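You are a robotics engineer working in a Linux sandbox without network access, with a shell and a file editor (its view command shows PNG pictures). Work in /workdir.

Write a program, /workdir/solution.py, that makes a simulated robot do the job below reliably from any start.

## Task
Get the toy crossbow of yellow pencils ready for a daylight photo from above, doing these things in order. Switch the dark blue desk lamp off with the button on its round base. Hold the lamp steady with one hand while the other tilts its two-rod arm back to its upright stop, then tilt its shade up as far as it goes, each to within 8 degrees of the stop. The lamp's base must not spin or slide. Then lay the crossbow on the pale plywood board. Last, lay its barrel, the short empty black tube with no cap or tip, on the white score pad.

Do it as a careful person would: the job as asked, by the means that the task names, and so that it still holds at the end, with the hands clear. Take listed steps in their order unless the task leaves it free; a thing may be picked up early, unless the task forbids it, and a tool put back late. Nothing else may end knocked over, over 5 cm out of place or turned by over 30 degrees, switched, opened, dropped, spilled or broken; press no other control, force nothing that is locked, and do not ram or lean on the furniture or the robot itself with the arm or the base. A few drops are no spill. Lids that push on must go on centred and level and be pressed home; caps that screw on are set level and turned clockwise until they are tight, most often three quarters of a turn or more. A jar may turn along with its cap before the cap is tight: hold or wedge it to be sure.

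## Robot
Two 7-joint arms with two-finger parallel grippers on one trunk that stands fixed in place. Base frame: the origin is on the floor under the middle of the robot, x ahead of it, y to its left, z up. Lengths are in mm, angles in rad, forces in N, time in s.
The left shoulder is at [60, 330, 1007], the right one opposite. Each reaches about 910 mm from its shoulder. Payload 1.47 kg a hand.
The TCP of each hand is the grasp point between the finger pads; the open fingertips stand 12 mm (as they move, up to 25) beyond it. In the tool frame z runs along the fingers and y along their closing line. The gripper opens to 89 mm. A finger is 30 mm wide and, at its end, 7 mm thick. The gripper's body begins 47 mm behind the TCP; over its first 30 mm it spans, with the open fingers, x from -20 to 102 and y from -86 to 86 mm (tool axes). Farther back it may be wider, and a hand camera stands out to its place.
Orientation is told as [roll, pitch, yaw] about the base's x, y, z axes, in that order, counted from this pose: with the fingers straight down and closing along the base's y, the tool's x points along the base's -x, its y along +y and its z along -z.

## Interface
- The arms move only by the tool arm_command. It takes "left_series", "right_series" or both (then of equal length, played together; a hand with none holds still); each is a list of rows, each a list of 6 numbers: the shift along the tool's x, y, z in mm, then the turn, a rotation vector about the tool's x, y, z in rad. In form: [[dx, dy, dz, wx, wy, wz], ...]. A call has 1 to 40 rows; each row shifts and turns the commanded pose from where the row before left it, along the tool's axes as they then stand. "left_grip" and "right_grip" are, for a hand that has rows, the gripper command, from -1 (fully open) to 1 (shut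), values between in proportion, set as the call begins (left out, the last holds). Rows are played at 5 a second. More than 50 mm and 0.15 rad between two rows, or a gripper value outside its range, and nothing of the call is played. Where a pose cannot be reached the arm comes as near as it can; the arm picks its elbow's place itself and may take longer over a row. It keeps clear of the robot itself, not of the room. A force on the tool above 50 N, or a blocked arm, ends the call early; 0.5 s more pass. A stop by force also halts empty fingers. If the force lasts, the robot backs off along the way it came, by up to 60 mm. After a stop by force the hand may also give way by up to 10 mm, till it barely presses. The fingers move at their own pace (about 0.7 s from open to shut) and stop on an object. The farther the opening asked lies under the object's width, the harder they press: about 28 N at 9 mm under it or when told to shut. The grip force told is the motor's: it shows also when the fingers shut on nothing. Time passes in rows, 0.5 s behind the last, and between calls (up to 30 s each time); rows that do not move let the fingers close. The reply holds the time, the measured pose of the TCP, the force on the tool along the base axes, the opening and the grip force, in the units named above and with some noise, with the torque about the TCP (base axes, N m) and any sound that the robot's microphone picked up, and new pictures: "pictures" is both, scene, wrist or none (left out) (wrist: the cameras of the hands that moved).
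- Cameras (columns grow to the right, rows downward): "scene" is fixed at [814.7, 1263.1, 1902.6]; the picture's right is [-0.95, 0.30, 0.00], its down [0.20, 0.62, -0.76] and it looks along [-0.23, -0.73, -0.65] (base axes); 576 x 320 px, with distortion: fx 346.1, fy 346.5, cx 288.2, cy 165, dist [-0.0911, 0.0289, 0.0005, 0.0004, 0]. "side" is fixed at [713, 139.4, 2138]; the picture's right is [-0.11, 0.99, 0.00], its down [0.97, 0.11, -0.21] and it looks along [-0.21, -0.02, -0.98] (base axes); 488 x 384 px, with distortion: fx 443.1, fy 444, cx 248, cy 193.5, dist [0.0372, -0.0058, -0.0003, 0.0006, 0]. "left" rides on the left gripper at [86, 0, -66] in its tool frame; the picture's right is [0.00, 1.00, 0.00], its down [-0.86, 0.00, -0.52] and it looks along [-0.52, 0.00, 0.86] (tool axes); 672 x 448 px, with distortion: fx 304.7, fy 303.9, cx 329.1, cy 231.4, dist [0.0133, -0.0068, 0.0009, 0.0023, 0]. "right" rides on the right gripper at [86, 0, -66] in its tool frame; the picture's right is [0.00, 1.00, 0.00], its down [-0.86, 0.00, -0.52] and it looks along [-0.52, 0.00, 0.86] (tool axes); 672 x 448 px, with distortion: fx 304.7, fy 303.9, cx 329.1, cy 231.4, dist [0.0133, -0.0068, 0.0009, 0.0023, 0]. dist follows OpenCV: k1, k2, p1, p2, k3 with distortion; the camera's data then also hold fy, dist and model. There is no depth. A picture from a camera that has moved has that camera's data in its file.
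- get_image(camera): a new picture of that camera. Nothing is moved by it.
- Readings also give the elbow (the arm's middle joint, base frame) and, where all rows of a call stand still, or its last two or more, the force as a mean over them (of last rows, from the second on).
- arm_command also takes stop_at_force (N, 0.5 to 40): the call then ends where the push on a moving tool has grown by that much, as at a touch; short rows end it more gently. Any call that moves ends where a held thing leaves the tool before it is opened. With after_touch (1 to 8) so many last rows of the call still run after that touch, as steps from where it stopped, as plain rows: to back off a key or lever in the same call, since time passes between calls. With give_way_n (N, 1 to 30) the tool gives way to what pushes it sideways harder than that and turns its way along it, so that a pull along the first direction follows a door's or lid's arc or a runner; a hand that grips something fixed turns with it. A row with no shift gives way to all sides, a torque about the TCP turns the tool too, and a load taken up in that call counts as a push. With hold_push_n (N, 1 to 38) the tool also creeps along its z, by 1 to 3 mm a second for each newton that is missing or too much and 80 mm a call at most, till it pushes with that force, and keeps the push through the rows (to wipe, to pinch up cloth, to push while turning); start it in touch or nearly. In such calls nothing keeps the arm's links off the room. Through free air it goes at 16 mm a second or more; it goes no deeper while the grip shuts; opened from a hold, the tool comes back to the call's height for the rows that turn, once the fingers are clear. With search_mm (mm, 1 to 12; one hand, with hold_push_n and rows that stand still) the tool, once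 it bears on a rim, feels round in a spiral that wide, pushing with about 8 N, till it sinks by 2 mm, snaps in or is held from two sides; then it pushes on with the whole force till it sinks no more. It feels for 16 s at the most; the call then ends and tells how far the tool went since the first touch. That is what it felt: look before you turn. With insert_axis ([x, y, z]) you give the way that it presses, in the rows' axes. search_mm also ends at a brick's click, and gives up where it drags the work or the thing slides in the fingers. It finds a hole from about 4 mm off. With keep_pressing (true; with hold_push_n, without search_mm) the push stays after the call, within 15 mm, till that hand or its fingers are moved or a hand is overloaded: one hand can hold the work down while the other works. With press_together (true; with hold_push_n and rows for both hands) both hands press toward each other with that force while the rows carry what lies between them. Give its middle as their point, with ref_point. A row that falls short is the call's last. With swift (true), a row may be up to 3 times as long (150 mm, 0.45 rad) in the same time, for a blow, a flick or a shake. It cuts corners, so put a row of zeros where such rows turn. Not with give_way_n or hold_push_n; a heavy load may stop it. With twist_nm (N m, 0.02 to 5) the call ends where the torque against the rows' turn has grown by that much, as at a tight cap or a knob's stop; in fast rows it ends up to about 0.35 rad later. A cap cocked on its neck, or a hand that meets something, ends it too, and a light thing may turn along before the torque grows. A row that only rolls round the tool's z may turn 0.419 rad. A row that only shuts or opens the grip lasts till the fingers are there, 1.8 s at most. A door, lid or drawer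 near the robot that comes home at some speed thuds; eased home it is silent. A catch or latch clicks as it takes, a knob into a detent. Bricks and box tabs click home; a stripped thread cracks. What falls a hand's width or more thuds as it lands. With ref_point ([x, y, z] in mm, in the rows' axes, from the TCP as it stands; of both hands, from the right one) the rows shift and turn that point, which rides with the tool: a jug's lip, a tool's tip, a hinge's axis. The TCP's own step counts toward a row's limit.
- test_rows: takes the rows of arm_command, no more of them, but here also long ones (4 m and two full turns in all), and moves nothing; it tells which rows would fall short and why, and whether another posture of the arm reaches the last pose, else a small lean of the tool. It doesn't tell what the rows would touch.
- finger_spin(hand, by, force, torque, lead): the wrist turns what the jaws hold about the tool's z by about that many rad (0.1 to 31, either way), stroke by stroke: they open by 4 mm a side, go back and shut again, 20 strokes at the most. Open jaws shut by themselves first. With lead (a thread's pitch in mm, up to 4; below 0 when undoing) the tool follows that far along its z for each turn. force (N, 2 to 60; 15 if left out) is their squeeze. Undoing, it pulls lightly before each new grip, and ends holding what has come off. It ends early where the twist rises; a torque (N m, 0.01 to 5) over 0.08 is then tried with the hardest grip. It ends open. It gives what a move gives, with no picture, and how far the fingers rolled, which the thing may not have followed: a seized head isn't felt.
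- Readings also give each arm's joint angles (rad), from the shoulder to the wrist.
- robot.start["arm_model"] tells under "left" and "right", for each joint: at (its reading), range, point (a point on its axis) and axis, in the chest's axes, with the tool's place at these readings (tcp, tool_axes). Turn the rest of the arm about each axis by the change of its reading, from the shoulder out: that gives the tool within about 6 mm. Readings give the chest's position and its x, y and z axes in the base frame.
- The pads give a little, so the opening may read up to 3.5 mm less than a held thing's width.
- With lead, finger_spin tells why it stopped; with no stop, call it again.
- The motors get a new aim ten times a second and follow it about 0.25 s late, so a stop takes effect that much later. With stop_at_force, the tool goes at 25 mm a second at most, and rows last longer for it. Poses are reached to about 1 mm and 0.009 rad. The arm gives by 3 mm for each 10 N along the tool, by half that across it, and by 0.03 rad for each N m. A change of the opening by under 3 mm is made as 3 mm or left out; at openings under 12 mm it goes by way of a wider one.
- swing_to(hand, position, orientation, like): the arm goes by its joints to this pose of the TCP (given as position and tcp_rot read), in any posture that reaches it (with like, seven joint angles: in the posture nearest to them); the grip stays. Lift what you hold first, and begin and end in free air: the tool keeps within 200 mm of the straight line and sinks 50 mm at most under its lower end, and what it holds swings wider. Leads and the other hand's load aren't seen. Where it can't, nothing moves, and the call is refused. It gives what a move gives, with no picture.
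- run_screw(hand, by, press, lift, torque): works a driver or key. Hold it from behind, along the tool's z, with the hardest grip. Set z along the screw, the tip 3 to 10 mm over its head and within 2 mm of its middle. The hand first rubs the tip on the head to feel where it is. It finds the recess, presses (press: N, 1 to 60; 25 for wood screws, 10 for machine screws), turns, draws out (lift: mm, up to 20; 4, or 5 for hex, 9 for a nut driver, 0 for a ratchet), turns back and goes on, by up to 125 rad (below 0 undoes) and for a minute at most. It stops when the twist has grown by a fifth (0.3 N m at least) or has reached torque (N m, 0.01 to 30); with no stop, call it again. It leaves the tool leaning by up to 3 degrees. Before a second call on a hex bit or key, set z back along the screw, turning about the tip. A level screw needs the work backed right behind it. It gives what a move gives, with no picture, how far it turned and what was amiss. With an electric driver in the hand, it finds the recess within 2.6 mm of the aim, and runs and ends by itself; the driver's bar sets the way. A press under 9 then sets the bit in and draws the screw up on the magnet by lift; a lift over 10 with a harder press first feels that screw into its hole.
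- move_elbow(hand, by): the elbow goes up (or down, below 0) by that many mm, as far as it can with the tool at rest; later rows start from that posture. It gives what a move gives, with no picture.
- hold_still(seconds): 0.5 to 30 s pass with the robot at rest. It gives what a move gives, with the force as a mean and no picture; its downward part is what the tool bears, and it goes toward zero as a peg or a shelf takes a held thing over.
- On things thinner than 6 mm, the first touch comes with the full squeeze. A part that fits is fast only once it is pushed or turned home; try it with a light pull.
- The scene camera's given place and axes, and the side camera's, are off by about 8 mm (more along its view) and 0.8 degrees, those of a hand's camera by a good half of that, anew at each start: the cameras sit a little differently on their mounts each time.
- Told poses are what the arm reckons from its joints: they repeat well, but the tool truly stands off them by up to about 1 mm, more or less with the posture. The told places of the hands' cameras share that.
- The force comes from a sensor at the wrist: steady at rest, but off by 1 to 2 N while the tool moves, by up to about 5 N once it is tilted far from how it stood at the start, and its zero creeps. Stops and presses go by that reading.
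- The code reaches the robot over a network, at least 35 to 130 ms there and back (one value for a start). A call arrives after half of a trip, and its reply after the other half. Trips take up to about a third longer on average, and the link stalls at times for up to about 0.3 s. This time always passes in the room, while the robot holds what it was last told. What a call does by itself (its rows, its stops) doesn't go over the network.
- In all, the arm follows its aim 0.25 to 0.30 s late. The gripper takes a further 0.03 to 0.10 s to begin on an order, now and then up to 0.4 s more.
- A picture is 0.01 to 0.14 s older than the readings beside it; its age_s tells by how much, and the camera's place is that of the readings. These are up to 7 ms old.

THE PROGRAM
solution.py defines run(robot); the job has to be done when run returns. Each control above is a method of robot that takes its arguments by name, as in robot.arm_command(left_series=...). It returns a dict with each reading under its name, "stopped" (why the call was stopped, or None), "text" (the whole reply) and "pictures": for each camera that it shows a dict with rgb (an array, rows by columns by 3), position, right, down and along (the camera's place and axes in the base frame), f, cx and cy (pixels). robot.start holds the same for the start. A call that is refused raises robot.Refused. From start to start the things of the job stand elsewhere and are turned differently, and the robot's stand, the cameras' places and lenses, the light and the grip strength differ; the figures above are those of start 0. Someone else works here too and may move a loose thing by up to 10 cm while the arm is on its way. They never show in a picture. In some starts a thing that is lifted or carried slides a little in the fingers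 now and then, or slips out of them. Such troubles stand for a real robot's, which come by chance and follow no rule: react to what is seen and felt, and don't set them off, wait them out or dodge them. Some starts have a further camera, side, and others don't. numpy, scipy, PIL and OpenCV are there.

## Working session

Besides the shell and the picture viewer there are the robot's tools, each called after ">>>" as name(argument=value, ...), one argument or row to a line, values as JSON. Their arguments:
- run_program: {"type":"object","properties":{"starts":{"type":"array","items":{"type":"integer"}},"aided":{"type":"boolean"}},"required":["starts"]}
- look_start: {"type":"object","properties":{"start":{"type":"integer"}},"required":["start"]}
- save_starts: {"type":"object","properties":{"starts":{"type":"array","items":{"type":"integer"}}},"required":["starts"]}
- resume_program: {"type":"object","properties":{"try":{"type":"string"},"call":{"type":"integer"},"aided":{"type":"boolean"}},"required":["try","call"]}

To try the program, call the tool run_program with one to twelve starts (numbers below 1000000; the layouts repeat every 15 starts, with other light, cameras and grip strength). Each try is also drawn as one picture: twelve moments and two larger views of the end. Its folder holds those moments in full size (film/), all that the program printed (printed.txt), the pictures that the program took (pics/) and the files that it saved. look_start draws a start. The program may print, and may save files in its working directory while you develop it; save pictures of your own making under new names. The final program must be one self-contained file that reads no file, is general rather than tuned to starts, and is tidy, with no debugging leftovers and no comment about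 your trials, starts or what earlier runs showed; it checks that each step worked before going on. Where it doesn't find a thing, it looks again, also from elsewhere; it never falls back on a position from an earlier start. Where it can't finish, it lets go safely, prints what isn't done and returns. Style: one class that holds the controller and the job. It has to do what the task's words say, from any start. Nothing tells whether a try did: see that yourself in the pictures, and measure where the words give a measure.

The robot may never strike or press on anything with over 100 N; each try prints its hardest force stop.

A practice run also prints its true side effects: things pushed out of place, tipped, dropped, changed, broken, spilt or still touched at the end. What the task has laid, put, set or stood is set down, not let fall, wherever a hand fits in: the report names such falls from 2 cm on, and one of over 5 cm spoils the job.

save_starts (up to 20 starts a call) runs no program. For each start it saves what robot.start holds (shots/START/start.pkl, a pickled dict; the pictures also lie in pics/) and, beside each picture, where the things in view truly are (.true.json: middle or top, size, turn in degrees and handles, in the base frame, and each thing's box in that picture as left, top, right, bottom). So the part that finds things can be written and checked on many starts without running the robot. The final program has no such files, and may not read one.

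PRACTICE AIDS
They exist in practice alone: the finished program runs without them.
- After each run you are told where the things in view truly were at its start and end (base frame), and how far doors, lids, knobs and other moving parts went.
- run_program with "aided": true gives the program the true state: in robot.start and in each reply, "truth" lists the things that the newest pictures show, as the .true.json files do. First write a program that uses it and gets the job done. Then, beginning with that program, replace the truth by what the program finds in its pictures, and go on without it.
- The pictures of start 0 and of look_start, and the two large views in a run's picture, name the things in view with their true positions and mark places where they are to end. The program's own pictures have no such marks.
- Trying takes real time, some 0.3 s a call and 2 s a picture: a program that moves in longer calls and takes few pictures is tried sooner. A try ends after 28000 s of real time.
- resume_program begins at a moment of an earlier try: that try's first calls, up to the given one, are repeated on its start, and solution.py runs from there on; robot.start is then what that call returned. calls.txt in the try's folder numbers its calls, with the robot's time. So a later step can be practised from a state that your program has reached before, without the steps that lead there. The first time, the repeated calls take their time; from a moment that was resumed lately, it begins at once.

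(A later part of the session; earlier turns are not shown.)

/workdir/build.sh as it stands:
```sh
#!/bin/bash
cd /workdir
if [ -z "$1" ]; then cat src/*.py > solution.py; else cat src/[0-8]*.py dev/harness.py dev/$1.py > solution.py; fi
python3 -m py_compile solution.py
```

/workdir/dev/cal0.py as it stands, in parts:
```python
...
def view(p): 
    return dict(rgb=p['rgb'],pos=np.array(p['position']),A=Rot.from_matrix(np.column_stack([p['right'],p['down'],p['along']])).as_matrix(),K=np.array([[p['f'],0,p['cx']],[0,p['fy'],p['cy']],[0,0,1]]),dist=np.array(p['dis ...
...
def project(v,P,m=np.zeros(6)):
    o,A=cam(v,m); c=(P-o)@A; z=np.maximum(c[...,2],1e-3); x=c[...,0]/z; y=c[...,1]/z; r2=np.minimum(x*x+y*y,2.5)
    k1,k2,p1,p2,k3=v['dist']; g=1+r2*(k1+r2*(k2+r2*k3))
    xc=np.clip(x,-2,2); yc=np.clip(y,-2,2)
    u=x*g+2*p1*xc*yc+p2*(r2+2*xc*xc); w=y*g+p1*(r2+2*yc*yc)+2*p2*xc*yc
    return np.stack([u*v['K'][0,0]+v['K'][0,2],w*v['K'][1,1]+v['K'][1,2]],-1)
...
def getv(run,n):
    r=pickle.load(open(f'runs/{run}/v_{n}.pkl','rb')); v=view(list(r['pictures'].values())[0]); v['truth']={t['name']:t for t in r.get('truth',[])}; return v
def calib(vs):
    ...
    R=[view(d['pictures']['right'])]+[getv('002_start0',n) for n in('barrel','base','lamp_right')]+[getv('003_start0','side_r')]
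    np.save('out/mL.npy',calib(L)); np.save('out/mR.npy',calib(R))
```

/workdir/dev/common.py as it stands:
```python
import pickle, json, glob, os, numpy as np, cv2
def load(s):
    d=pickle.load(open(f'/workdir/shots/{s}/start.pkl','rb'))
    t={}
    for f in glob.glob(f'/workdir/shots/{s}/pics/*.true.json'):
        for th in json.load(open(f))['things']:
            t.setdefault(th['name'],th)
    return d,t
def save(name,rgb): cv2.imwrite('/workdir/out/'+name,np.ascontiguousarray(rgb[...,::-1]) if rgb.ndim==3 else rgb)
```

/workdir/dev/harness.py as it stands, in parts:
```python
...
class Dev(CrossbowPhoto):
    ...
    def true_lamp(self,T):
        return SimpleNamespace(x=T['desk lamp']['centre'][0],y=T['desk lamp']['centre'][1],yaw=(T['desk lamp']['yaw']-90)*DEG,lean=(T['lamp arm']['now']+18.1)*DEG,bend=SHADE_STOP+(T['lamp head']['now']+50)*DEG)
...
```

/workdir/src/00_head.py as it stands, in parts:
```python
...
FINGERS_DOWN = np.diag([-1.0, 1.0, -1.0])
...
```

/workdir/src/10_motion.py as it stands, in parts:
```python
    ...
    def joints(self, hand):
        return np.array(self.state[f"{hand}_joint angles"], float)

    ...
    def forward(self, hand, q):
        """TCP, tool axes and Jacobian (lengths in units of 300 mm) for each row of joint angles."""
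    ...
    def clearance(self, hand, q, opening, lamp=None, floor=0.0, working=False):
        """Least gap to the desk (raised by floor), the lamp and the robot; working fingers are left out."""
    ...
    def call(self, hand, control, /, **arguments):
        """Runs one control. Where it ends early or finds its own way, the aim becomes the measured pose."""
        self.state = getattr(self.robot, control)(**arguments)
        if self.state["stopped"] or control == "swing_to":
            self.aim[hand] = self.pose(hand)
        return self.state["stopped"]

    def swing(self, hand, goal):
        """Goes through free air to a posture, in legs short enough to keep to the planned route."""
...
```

>>> run_program(
  starts=[0],
  aided=true,
)

```text
start 0: the program ran to its end; ended at 40 s after 35 calls; force stops 0; side effects: none; picture: runs/004_start0/film.png
truly, at the start (base frame, mm): lamp button middle [660.0, 160.0, 779.0], slid to -0.0 (shut 0.0, open 3.0); desk lamp middle [650.0, 230.0, 863.0], turned -90.0 degrees; lamp arm middle [644.0, 230.0, 1061.0], turned to 15.3 degrees (shut -25.0, open 35.0); lamp head middle [461.0, 231.0, 1161.0], turned to 0.0 degrees (shut -50.0, open 25.0); pencil crossbow middle [628.0, 547.0, 760.0], turned -90.0 degrees; plywood board middle [302.0, 378.0, 756.0], turned -119.0 degrees; pen barrel middle [331.0, -5.0, 754.0], turned 180.0 degrees; score pad middle [338.0, 144.0, 753.0], turned -167.0 degrees
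truly, at the end (base frame, mm): lamp button middle [660.0, 160.0, 779.0], slid to -0.0 (shut 0.0, open 3.0); desk lamp middle [650.0, 230.0, 863.0], turned -90.0 degrees; lamp arm middle [644.0, 230.0, 1061.0], turned to 15.3 degrees (shut -25.0, open 35.0); lamp head middle [461.0, 231.0, 1161.0], turned to 0.0 degrees (shut -50.0, open 25.0); pencil crossbow middle [628.0, 547.0, 760.0], turned -90.0 degrees; plywood board middle [302.0, 378.0, 756.0], turned -119.0 degrees; pen barrel middle [331.0, -5.0, 754.0], turned 180.0 degrees; score pad middle [338.0, 144.0, 753.0], turned -167.0 degrees; spring balance middle [564.0, 13.0, 757.0], turned -86.0 degrees; spring balance hook middle [572.0, -43.0, 757.0], slid to 0.0 (shut 0.0, open 62.0); strip of masking tape middle [553.0, -253.0, 749.0], its own corners [[558.0, -222.0, 750.0], [540.0, -224.0, 750.0], [548.0, -284.0, 747.0], [566.0, -282.0, 748.0]], 100% lying open; knotted rubber band middle [567.0, 495.0, 751.0]; strip of masking tape middle [595.0, -246.0, 750.0], its own corners [[606.0, -217.0, 750.0], [588.0, -215.0, 750.0], [584.0, -275.0, 748.0], [602.0, -276.0, 748.0]], 100% lying open; knotted rubber band middle [574.0, 556.0, 751.0]; clothes peg trigger middle [629.0, 484.0, 771.0], turned to -0.0 degrees (shut 0.0, open 19.0)
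truly, parts that move: lamp button slides from 0 (shut) to 3 (open) mm: -0 at the start, -0 to -0 on the way, -0 at the end; lamp arm turns from -25 (shut) to 35 (open) degrees: 15.3 at the start, 15.3 to 15.3 on the way, 15.3 at the end; lamp head turns from -50 (shut) to 25 (open) degrees: 0 at the start, 0 to 0 on the way, 0 at the end; clothes peg trigger turns from 0 (shut) to 19 (open) degrees: -0 at the start, -0 to -0 on the way, -0 at the end; spring balance hook slides from 0 (shut) to 62 (open) mm: 0 at the start, 0 to 0 on the way, 0 at the end
5  0.9   1.51 -2.68] {}  dq=0.02
  swing right t=23.6 p=[459.2, -78.0, 1119.0] F=[0.4, 0.3, 0.9] T=[-0.15, 0.03, 0.05] w=88.8/0.1 oF=[-0.1, -0.2, -0.2] q=[ 0.09 -0.27 -0.    2.33  1.43  1.3  -2.71] {}  dq=0.01
  arm_c right t=24.6 p=[459.1, -77.6, 1119.3] F=[0.3, 0.4, 1.1] T=[-0.18, 0.03, 0.04] w=88.8/0.1 oF=[0.1, 0.0, 0.2] q=[ 0.09 -0.28  0.    2.33  1.44  1.29 -2.71] {} ['left_mean force: [-0.03, -0.04, -0.01]', 'right_mean force: [0.34, 0.41, 1.02]'] 
r2 [ 0.32  0.29  0.03  2.2   2.15  1.81 -2.54] 120.74881445126138 0.48812688538183896 0.05816221237182617
swing failed
r3 [ 0.7   0.42  0.05  1.94  2.9   0.06 -0.03] 58.12161751223357 0.16010849594128282 0.046837568283081055
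  swing right t=27.9 p=[594.2, 21.6, 981.0] F=[0.8, -0.1, 1.2] T=[-0.14, 0.16, 0.09] w=88.8/0.2 oF=[0.1, 0.0, -0.1] q=[ 0.49  0.21  0.06  2.05  2.47  0.43 -0.84] {}  dq=0.03
  swing right t=29.6 p=[511.4, 67.5, 849.3] F=[0.6, 0.5, 0.5] T=[-0.08, 0.11, 0.01] w=88.8/0.1 oF=[0.1, 0.1, -0.3] q=[0.72 0.41 0.02 1.94 2.88 0.07 0.  ] {}  dq=0.03
  arm_c right t=30.6 p=[511.6, 67.1, 849.5] F=[0.6, 0.4, 0.8] T=[-0.1, 0.13, 0.02] w=88.8/0.1 oF=[-0.1, 0.2, -0.3] q=[0.72 0.41 0.03 1.94 2.88 0.07 0.  ] {} ['left_mean force: [-0.04, 0.06, -0.14]', 'right_mean force: [0.53, 0.34, 0.78]'] 
r4 [ 0.71 -0.1  -0.02  2.35  2.35  1.03  1.32] 66.54207443057922 0.42192888611519824 0.050156593322753906
  swing right t=33.0 p=[417.7, 122.2, 1123.2] F=[0.8, 0.5, 1.0] T=[-0.16, 0.02, 0.1] w=88.8/0.0 oF=[0.0, 0.0, -0.3] q=[ 0.67 -0.1   0.02  2.35  2.35  1.03  1.32] {}  dq=0.04
  arm_c right t=34.0 p=[418.2, 121.9, 1123.0] F=[0.6, 0.3, 1.2] T=[-0.16, 0.04, 0.07] w=88.8/0.1 oF=[-0.1, -0.1, -0.2] q=[ 0.67 -0.1   0.02  2.35  2.35  1.03  1.32] {} ['left_mean force: [-0.02, -0.03, -0.16]', 'right_mean force: [0.63, 0.28, 1.33]'] 
r5 [ 1.06 -0.18  0.02  2.2  -0.61  1.17  2.51] 82.19963985424329 0.45057124777475666 0.03495383262634277
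  swing right t=37.2 p=[247.4, 32.1, 958.9] F=[-0.2, -0.1, -0.1] T=[0.01, -0.02, -0.01] w=88.8/0.0 oF=[-0.1, -0.1, -0.3] q=[ 0.89 -0.16  0.07  2.25  0.29  1.12  2.15] {}  dq=0.05
  swing right t=39.0 p=[357.3, -9.3, 1010.5] F=[0.2, 0.1, 0.1] T=[0.0, 0.03, -0.02] w=88.8/0.1 oF=[0.0, -0.2, -0.2] q=[ 0.98 -0.19  0.09  2.2  -0.6   1.16  2.5 ] {}  dq=0.08
  arm_c right t=40.0 p=[357.1, -9.1, 1010.3] F=[0.3, -0.1, 0.1] T=[0.01, 0.06, 0.0] w=88.8/0.0 oF=[0.1, -0.1, -0.2] q=[ 0.99 -0.18  0.09  2.2  -0.6   1.16  2.5 ] {} ['left_mean force: [0.1, -0.14, -0.3]', 'right_mean force: [0.13, 0.01, 0.07]']
```

```bash
cd /workdir; grep -v arm_c runs/004_start0/printed.txt | sed 's/F=.*q=\[/q=[/' | cut -c1-200 | head -30; python3 -c "
import sys; sys.path.insert(0,'dev')
from common import *
ims=[]
for f in sorted(glob.glob('runs/004_start0/v_*.pkl')):
    r=pickle.load(open(f,'rb')); im=list(r['pictures'].values())[0]['rgb'].copy(); cv2.putText(im,f[-6:-4],(5,20),0,0.7,(255,0,0),2); ims.append(im)
ims=(ims+[ims[0]*0]*9)[:9]
save('a.png',np.vstack([np.hstack(ims[:3]),np.hstack(ims[3:6]),np.hstack(ims[6:])]))
"
```

```text
l1 [-0.93 -0.41 -0.01  2.33  1.17  1.38 -0.88] 139.09000560162906 0.4755567813581312 0.07541155815124512
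  swing left t=2.2 p=[445.2, 319.1, 1222.6] q=[-0.39 -0.33 -0.07  1.85  0.81  1.72 -1.37] {}  dq=0.04
  swing left t=3.7 p=[443.7, 498.4, 1129.4] q=[-0.92 -0.41 -0.02  2.33  1.17  1.38 -0.88] {}  dq=0.01
l2 [-0.89 -0.11  0.    2.19  1.41  1.87 -0.55] 135.4533108614304 0.4901043369846822 0.06974196434020996
  swing left t=6.2 p=[470.8, 428.8, 1169.2] q=[-0.79 -0.11 -0.09  2.19  1.4   1.86 -0.54] {}  dq=0.09
l3 [-0.76  0.09  0.02  2.19  1.35  1.43 -0.26] 171.89999999999998 0.47584117118841746 0.07030057907104492
  swing left t=8.6 p=[537.5, 454.0, 1018.6] q=[-0.71  0.09 -0.03  2.19  1.36  1.44 -0.27] {}  dq=0.05
l4 [-0.4   0.41  0.    2.04  0.32  0.42  2.48] 59.31572428386494 0.3087473221207763 0.055896759033203125
  swing left t=13.6 p=[601.9, 547.7, 824.3] q=[-0.36  0.41 -0.04  2.04  0.36  0.43  2.45] {}  dq=0.04
l5 [-0.25 -0.22 -0.    2.09 -0.03  1.41  2.91] 82.84960715321395 0.4494716179846145 0.05156993865966797
  swing left t=16.6 p=[425.9, 430.0, 1022.8] q=[-0.2  -0.22 -0.04  2.09 -0.04  1.4   2.91] {}  dq=0.05
l6 [-0.53 -0.21 -0.01  1.79  0.21  1.85  2.62] 119.80799719032953 0.429893890309331 0.04974031448364258
  swing left t=18.9 p=[375.6, 455.5, 1126.3] q=[-0.52 -0.22 -0.02  1.8   0.2   1.84  2.62] {}  dq=0.01
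r1 [ 0.08 -0.27  0.01  2.33  1.44  1.29 -2.7 ] 171.89999999999998 0.47257476369954554 0.045935630798339844
  swing right t=22.2 p=[353.3, -70.7, 1157.3] q=[ 0.39 -0.4  -0.16  2.15  0.9   1.51 -2.68] {}  dq=0.02
  swing right t=23.6 p=[459.2, -78.0, 1119.0] q=[ 0.09 -0.27 -0.    2.33  1.43  1.3  -2.71] {}  dq=0.01
r2 [ 0.32  0.29  0.03  2.2   2.15  1.81 -2.54] 120.74881445126138 0.48812688538183896 0.05816221237182617
swing failed
r3 [ 0.7   0.42  0.05  1.94  2.9   0.06 -0.03] 58.12161751223357 0.16010849594128282 0.046837568283081055
  swing right t=27.9 p=[594.2, 21.6, 981.0] q=[ 0.49  0.21  0.06  2.05  2.47  0.43 -0.84] {}  dq=0.03
  swing right t=29.6 p=[511.4, 67.5, 849.3] q=[0.72 0.41 0.02 1.94 2.88 0.07 0.  ] {}  dq=0.03
r4 [ 0.71 -0.1  -0.02  2.35  2.35  1.03  1.32] 66.54207443057922 0.42192888611519824 0.050156593322753906
  swing right t=33.0 p=[417.7, 122.2, 1123.2] q=[ 0.67 -0.1   0.02  2.35  2.35  1.03  1.32] {}  dq=0.04
r5 [ 1.06 -0.18  0.02  2.2  -0.61  1.17  2.51] 82.19963985424329 0.45057124777475666 0.03495383262634277
  swing right t=37.2 p=[247.4, 32.1, 958.9] q=[ 0.89 -0.16  0.07  2.25  0.29  1.12  2.15] {}  dq=0.05
  swing right t=39.0 p=[357.3, -9.3, 1010.5] q=[ 0.98 -0.19  0.09  2.2  -0.6   1.16  2.5 ] {}  dq=0.08
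```

View /workdir/out/a.png

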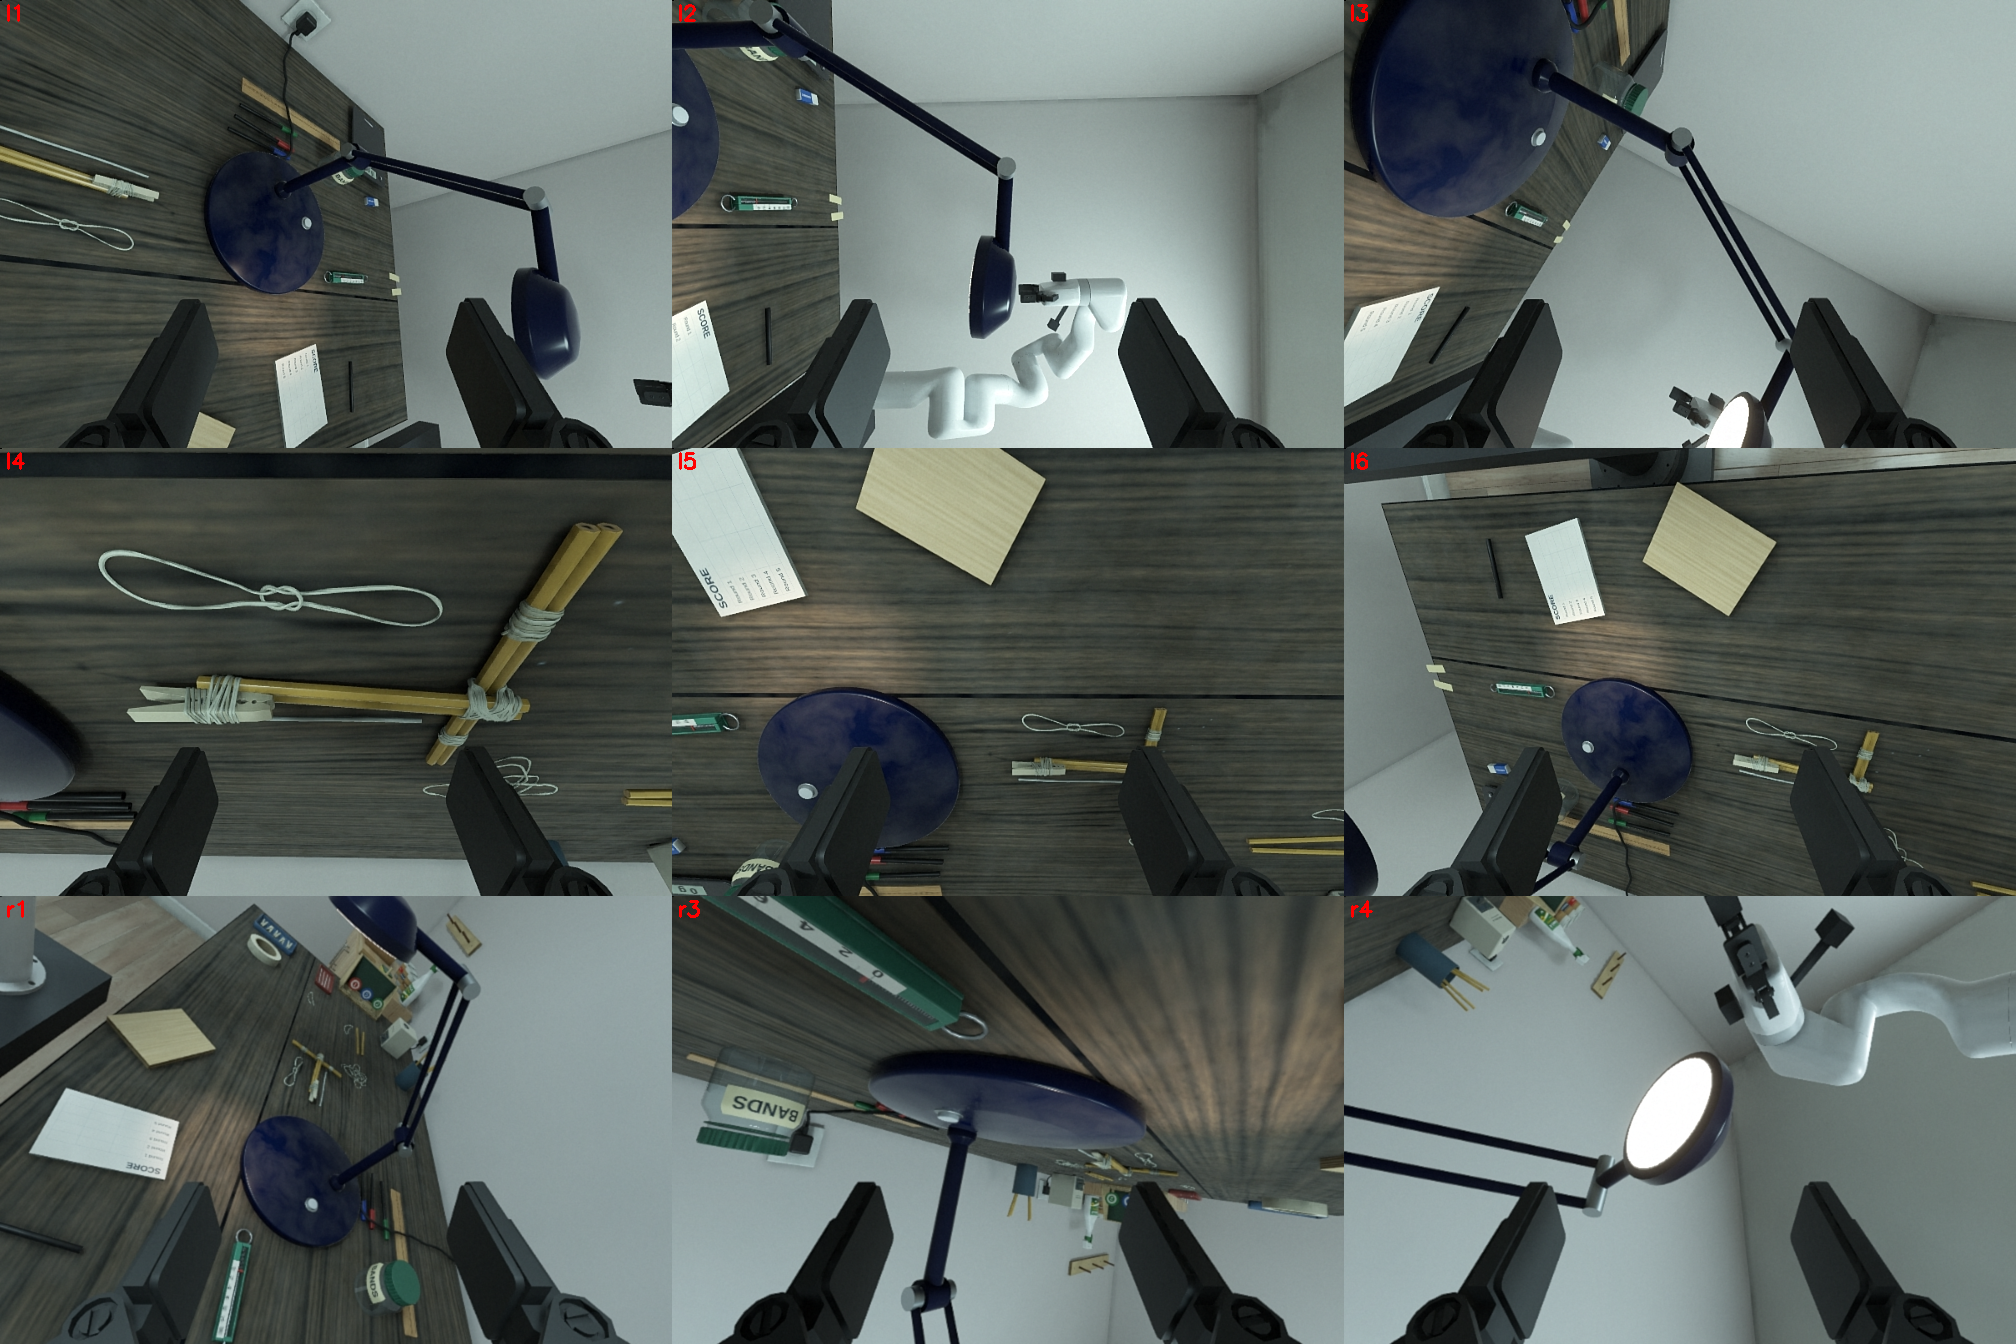

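```bash
cd /workdir; cat > dev/ex4.py <<'EOF'
def run(robot):
    c=Dev(robot); c.verbose=False; T={t['name']:t for t in robot.start['truth']}; c.lamp=c.true_lamp(T)
    def raw(h,q):
        q=np.array(q,float); start=c.joints(h); Q=np.linspace(start,q,21); tcp,tool,_=c.forward(h,Q)
        info=f'from {tcp[0]} to {tcp[-1]} z={tool[-1][:,2]} sink={min(tcp[0,2],tcp[-1,2])-tcp[:,2].min():.0f} bulge={np.linalg.norm(tcp-np.linspace(tcp[0],tcp[-1],21),axis=1).max():.0f} clear={c.clearance(h,Q,89).min():.0f}'
        if c.clearance(h,Q,89).min()<25: print('skip',info); return
        try:
            c.call(h,'swing_to',hand=h,position=tcp[-1].tolist(),orientation=Rotation.from_matrix(tool[-1]@FINGERS_DOWN.T).as_euler('xyz').tolist(),like=q.tolist())
            print('ok',q,info,'dq %.2f'%np.abs(c.joints(h)-q).max()); return True
        except robot.Refused as e: print('REFUSED',q,info,e)
    a=np.array([0.09,-0.27,0,2.33,1.43,1.3,-2.71]); b=np.array([0.32,0.29,0.03,2.2,2.15,1.81,-2.54])
    c.swing('right',a)
    raw('right',b)
    for s in(.25,.5,.75,1): raw('right',a+(b-a)*s)
    c.swing('right',np.array([-.5,-0.27,0,2.0,0,1.3,0]))
    g=np.random.default_rng(1)
    for i in range(40):
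        q=np.array([-0.1,0,0,1.9,0,1.3,0])+g.uniform(-1,1,7)*[.5,.5,.4,.5,2.2,1.0,2.5]
        cur=c.joints('right'); q=cur+(q-cur)*0.5
        raw('right',q)
EOF
./build.sh ex4
cat > dev/geo1.py <<'EOF'
import sys; sys.path.insert(0,'dev')
from cal0 import *
d,t=load(0)
L=[view(d['pictures']['left'])]+[getv('004_start0',n) for n in('l1','l3','l4','l5','l6')]
R=[view(d['pictures']['right'])]+[getv('004_start0',n) for n in('r1','r3','r5')]
mL=calib(L); mR=calib(R)
np.save('out/mL.npy',mL); np.save('out/mR.npy',mR)
def side(v,m,y,x0,x1,z0,z1,S):
    X,Z=np.meshgrid(np.arange(x0,x1,1/S),np.arange(z1,z0,-1/S)); uv=project(v,np.stack([X,X*0+y,Z],-1),m).astype(np.float32)
    im=cv2.remap((255*(v['rgb']/255.)**0.6).astype(np.uint8),uv[...,0],uv[...,1],cv2.INTER_CUBIC)
    for x in range(x0,x1,20): cv2.line(im,((x-x0)*S,0),((x-x0)*S,im.shape[0]),(255,255,0),1); cv2.putText(im,str(x),((x-x0)*S,12),0,.45,(255,0,0),1)
    for z in range(z0,z1,20): cv2.line(im,(0,(z1-z)*S),(im.shape[1],(z1-z)*S),(255,255,0),1); cv2.putText(im,str(z),(0,(z1-z)*S),0,.45,(255,0,0),1)
    return im
save('a.png',np.vstack([side(getv('004_start0','l2'),mL,230,400,600,1120,1200,6),side(getv('004_start0','r3'),mR,230,500,800,730,810,4)]))
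EOF
python3 dev/geo1.py
```

```text
1 0 99; 2 0 22; 2 1 91; 3 0 12; 3 1 63; 3 2 0; 4 0 270; 4 1 192; 4 2 34; 4 3 30; 5 0 356; 5 1 290; 5 2 49; 5 3 11; 5 4 452; 
 [ -0.919  -2.603  -2.212  -0.012   0.001   0.005 750.377] 0.8328957074907635 3.8563504783707003
1 0 95; 2 0 19; 2 1 42; 3 0 246; 3 1 242; 3 2 26; 
 [ -1.231   2.386  -3.843   0.     -0.002   0.002 749.99 ] 0.898395097558705 5.342518056528917
```

>>> run_program(
  starts=[0],
  aided=true,
)

```text
start 0: the program ran to its end; ended at 91 s after 49 calls; force stops 0; side effects: none; picture: runs/005_start0/film.png
truly, at the start (base frame, mm): lamp button middle [660.0, 160.0, 779.0], slid to -0.0 (shut 0.0, open 3.0); desk lamp middle [650.0, 230.0, 863.0], turned -90.0 degrees; lamp arm middle [644.0, 230.0, 1061.0], turned to 15.3 degrees (shut -25.0, open 35.0); lamp head middle [461.0, 231.0, 1161.0], turned to 0.0 degrees (shut -50.0, open 25.0); pencil crossbow middle [628.0, 547.0, 760.0], turned -90.0 degrees; plywood board middle [302.0, 378.0, 756.0], turned -119.0 degrees; pen barrel middle [331.0, -5.0, 754.0], turned 180.0 degrees; score pad middle [338.0, 144.0, 753.0], turned -167.0 degrees
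truly, at the end (base frame, mm): lamp button middle [660.0, 160.0, 779.0], slid to -0.0 (shut 0.0, open 3.0); desk lamp middle [650.0, 230.0, 863.0], turned -90.0 degrees; lamp arm middle [644.0, 230.0, 1061.0], turned to 15.3 degrees (shut -25.0, open 35.0); lamp head middle [461.0, 231.0, 1161.0], turned to 0.0 degrees (shut -50.0, open 25.0); pencil crossbow middle [628.0, 547.0, 760.0], turned -90.0 degrees; plywood board middle [302.0, 378.0, 756.0], turned -119.0 degrees; pen barrel middle [331.0, -5.0, 754.0], turned 180.0 degrees; score pad middle [338.0, 144.0, 753.0], turned -167.0 degrees; strip of masking tape middle [553.0, -253.0, 749.0], its own corners [[558.0, -222.0, 750.0], [540.0, -224.0, 750.0], [548.0, -284.0, 747.0], [566.0, -282.0, 748.0]], 100% lying open; strip of masking tape middle [595.0, -246.0, 750.0], its own corners [[606.0, -217.0, 750.0], [588.0, -215.0, 750.0], [584.0, -275.0, 748.0], [602.0, -276.0, 748.0]], 100% lying open
truly, parts that move: lamp button slides from 0 (shut) to 3 (open) mm: -0 at the start, -0 to -0 on the way, -0 at the end; lamp arm turns from -25 (shut) to 35 (open) degrees: 15.3 at the start, 15.3 to 15.3 on the way, 15.3 at the end; lamp head turns from -50 (shut) to 25 (open) degrees: 0 at the start, 0 to 0 on the way, 0 at the end; spring balance hook slides from 0 (shut) to 62 (open) mm: 0 at the start, 0 to 0 on the way, 0 at the end; kitchen scale tare button slides from 0 (shut) to 2 (open) mm: -0 at the start, -0 to -0 on the way, -0 at the end
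77] z=[-0.22  0.   -0.98] sink=0 bulge=14 clear=124 dq 0.01
ok [-0.15 -0.09  0.05  2.11 -0.5   1.5  -0.  ] from [ 545.83 -381.81  892.58] to [ 407.52 -478.82  994.97] z=[-0.36 -0.45 -0.82] sink=0 bulge=3 clear=125 dq 0.03
ok [-0.28  0.16 -0.15  1.91  0.85  1.16  0.87] from [ 406.87 -478.85  994.77] to [ 595.54 -416.7   998.6 ] z=[ 0.34  0.58 -0.74] sink=38 bulge=64 clear=172 dq 0.06
ok [-0.17  0.23  0.01  1.84  0.99  0.75  0.3 ] from [ 595.45 -417.14  998.63] to [ 697.59 -337.8  1021.25] z=[ 0.55  0.49 -0.67] sink=0 bulge=6 clear=172 dq 0.05
ok [-0.22  0.1  -0.12  1.73  0.63  0.91  0.88] from [ 696.51 -338.65 1020.36] to [ 659.99 -449.72 1106.83] z=[ 0.55  0.29 -0.78] sink=0 bulge=6 clear=172 dq 0.03
ok [-0.12  0.23  0.05  1.87 -0.16  1.38 -0.18] from [ 659.8  -449.84 1105.62] to [ 498.61 -398.01  918.11] z=[-0.34 -0.12 -0.93] sink=0 bulge=40 clear=151 dq 0.01
ok [-0.32  0.35  0.03  2.02 -0.01  1.45 -1.26] from [ 498.63 -398.33  917.98] to [ 392.73 -429.21  833.93] z=[-0.6   0.18 -0.78] sink=0 bulge=8 clear=40 dq 0.03
ok [-0.38  0.26  0.06  1.79  0.98  1.03 -0.6 ] from [ 391.83 -429.45  833.64] to [ 666.41 -381.15 1015.49] z=[ 0.45  0.61 -0.65] sink=0 bulge=45 clear=40 dq 0.04
ok [-0.43  0.24 -0.04  1.66 -0.51  0.84 -1.07] from [ 666.04 -379.95 1016.05] to [ 601.43 -679.47 1061.07] z=[ 0.21 -0.52 -0.83] sink=23 bulge=43 clear=172 dq 0.04
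ok [-0.23  0.09  0.14  2.01  0.4   1.24  0.33] from [ 601.23 -678.52 1060.96] to [ 512.87 -287.91  944.67] z=[-0.12  0.39 -0.91] sink=0 bulge=36 clear=168 dq 0.06
ok [ 0.08 -0.19 -0.11  1.89 -0.69  1.37 -0.44] from [ 512.16 -287.93  944.16] to [ 502.35 -489.35 1147.5 ] z=[ 0.09 -0.61 -0.79] sink=0 bulge=30 clear=168 dq 0.07
ok [-0.16 -0.2  -0.18  2.01 -0.01  1.44 -1.39] from [ 502.28 -489.49 1147.54] to [ 428.56 -465.7  1042.83] z=[-0.09  0.06 -0.99] sink=0 bulge=19 clear=172 dq 0.06
ok [-0.13 -0.01 -0.26  1.9  -1.06  0.95 -1.4 ] from [ 428.67 -465.23 1042.11] to [ 533.76 -675.31 1128.79] z=[ 0.12 -0.82 -0.56] sink=0 bulge=36 clear=172 dq 0.04
ok [-0.18 -0.02  0.04  1.81 -1.59  1.45 -1.8 ] from [ 533.72 -675.97 1128.68] to [ 523.38 -631.52 1284.75] z=[-0.02 -1.   -0.01] sink=0 bulge=15 clear=172 dq 0.13
ok [-0.28  0.22  0.06  1.78 -1.6   1.26 -1.3 ] from [ 522.87 -631.99 1283.97] to [ 594.31 -669.63 1154.6 ] z=[ 0.07 -0.99 -0.11] sink=0 bulge=8 clear=172 dq 0.02
ok [ 0.01  0.07 -0.15  2.05 -0.53  0.9  -1.62] from [ 594.04 -669.71 1153.27] to [ 565.98 -476.35  965.32] z=[ 0.12 -0.42 -0.9 ] sink=0 bulge=28 clear=172 dq 0.06
```

View /workdir/out/a.png

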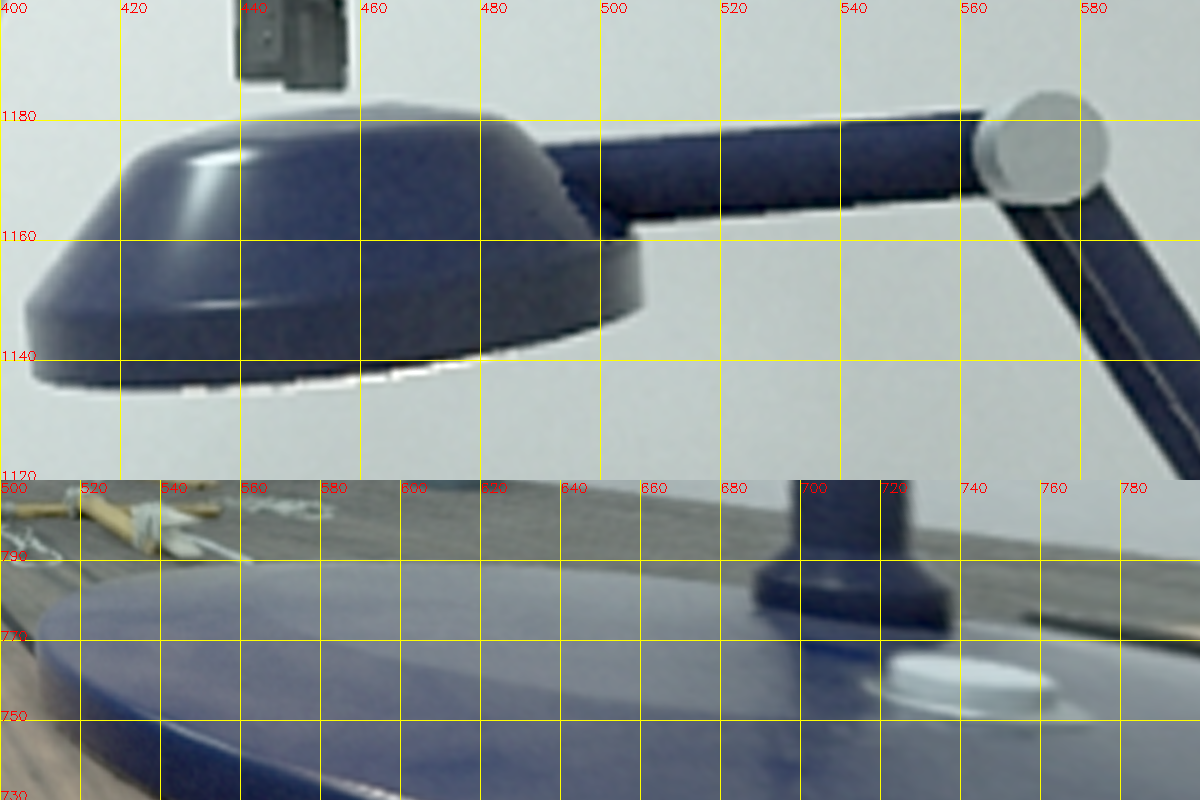

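```bash
cd /workdir; head -8 runs/005_start0/printed.txt | cut -c1-260; echo; grep -E "REFUSED|skip" runs/005_start0/printed.txt | cut -c1-260; grep -o "dq [0-9.]*" runs/005_start0/printed.txt | sort | tail -5
```

```text
REFUSED [ 0.32  0.29  0.03  2.2   2.15  1.81 -2.54] from [ 458.33  -77.51 1117.62] to [ 479.7    51.05 1122.58] z=[-0.01  0.86  0.52] sink=0 bulge=21 clear=121 it found no way there; nothing moved
ok [ 0.15 -0.13  0.01  2.3   1.61  1.43 -2.67] from [ 458.33  -77.51 1117.62] to [ 455.96  -32.1  1121.18] z=[-0.01  1.   -0.05] sink=0 bulge=1 clear=172 dq 0.02
ok [ 0.21  0.01  0.01  2.27  1.79  1.56 -2.62] from [ 456.12  -31.71 1120.99] to [ 458.41    4.58 1125.71] z=[-0.06  0.99  0.16] sink=0 bulge=1 clear=164 dq 0.00
ok [ 0.26  0.15  0.02  2.23  1.97  1.68 -2.58] from [ 458.71    3.91 1126.28] to [ 466.62   32.1  1127.49] z=[-0.06  0.93  0.35] sink=0 bulge=1 clear=141 dq 0.04
ok [ 0.32  0.29  0.03  2.2   2.15  1.81 -2.54] from [ 466.41   32.65 1128.3 ] to [ 479.7    51.05 1122.58] z=[-0.01  0.86  0.52] sink=0 bulge=2 clear=121 dq 0.01
ok [-0.28  0.09 -0.16  2.17 -0.42  1.23  0.82] from [ 432.68 -534.86 1088.79] to [ 378.12 -572.08  892.11] z=[-0.43 -0.24 -0.87] sink=0 bulge=12 clear=104 dq 0.01
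ok [-0.24  0.07 -0.27  2.17 -0.13  1.09  1.13] from [ 377.85 -572.11  891.32] to [ 416.85 -554.64  891.6 ] z=[-0.22 -0.03 -0.98] sink=2 bulge=4 clear=103 dq 0.08
ok [-0.31  0.01 -0.24  1.98 -0.72  0.96  1.2 ] from [ 416.62 -555.3   891.49] to [ 464.48 -697.71 1036.79] z=[-0.05 -0.6  -0.8 ] sink=0 bulge=12 clear=117 dq 0.01

REFUSED [ 0.32  0.29  0.03  2.2   2.15  1.81 -2.54] from [ 458.33  -77.51 1117.62] to [ 479.7    51.05 1122.58] z=[-0.01  0.86  0.52] sink=0 bulge=21 clear=121 it found no way there; nothing moved
dq 0.08
dq 0.08
dq 0.13
dq 0.14
dq 0.16
```

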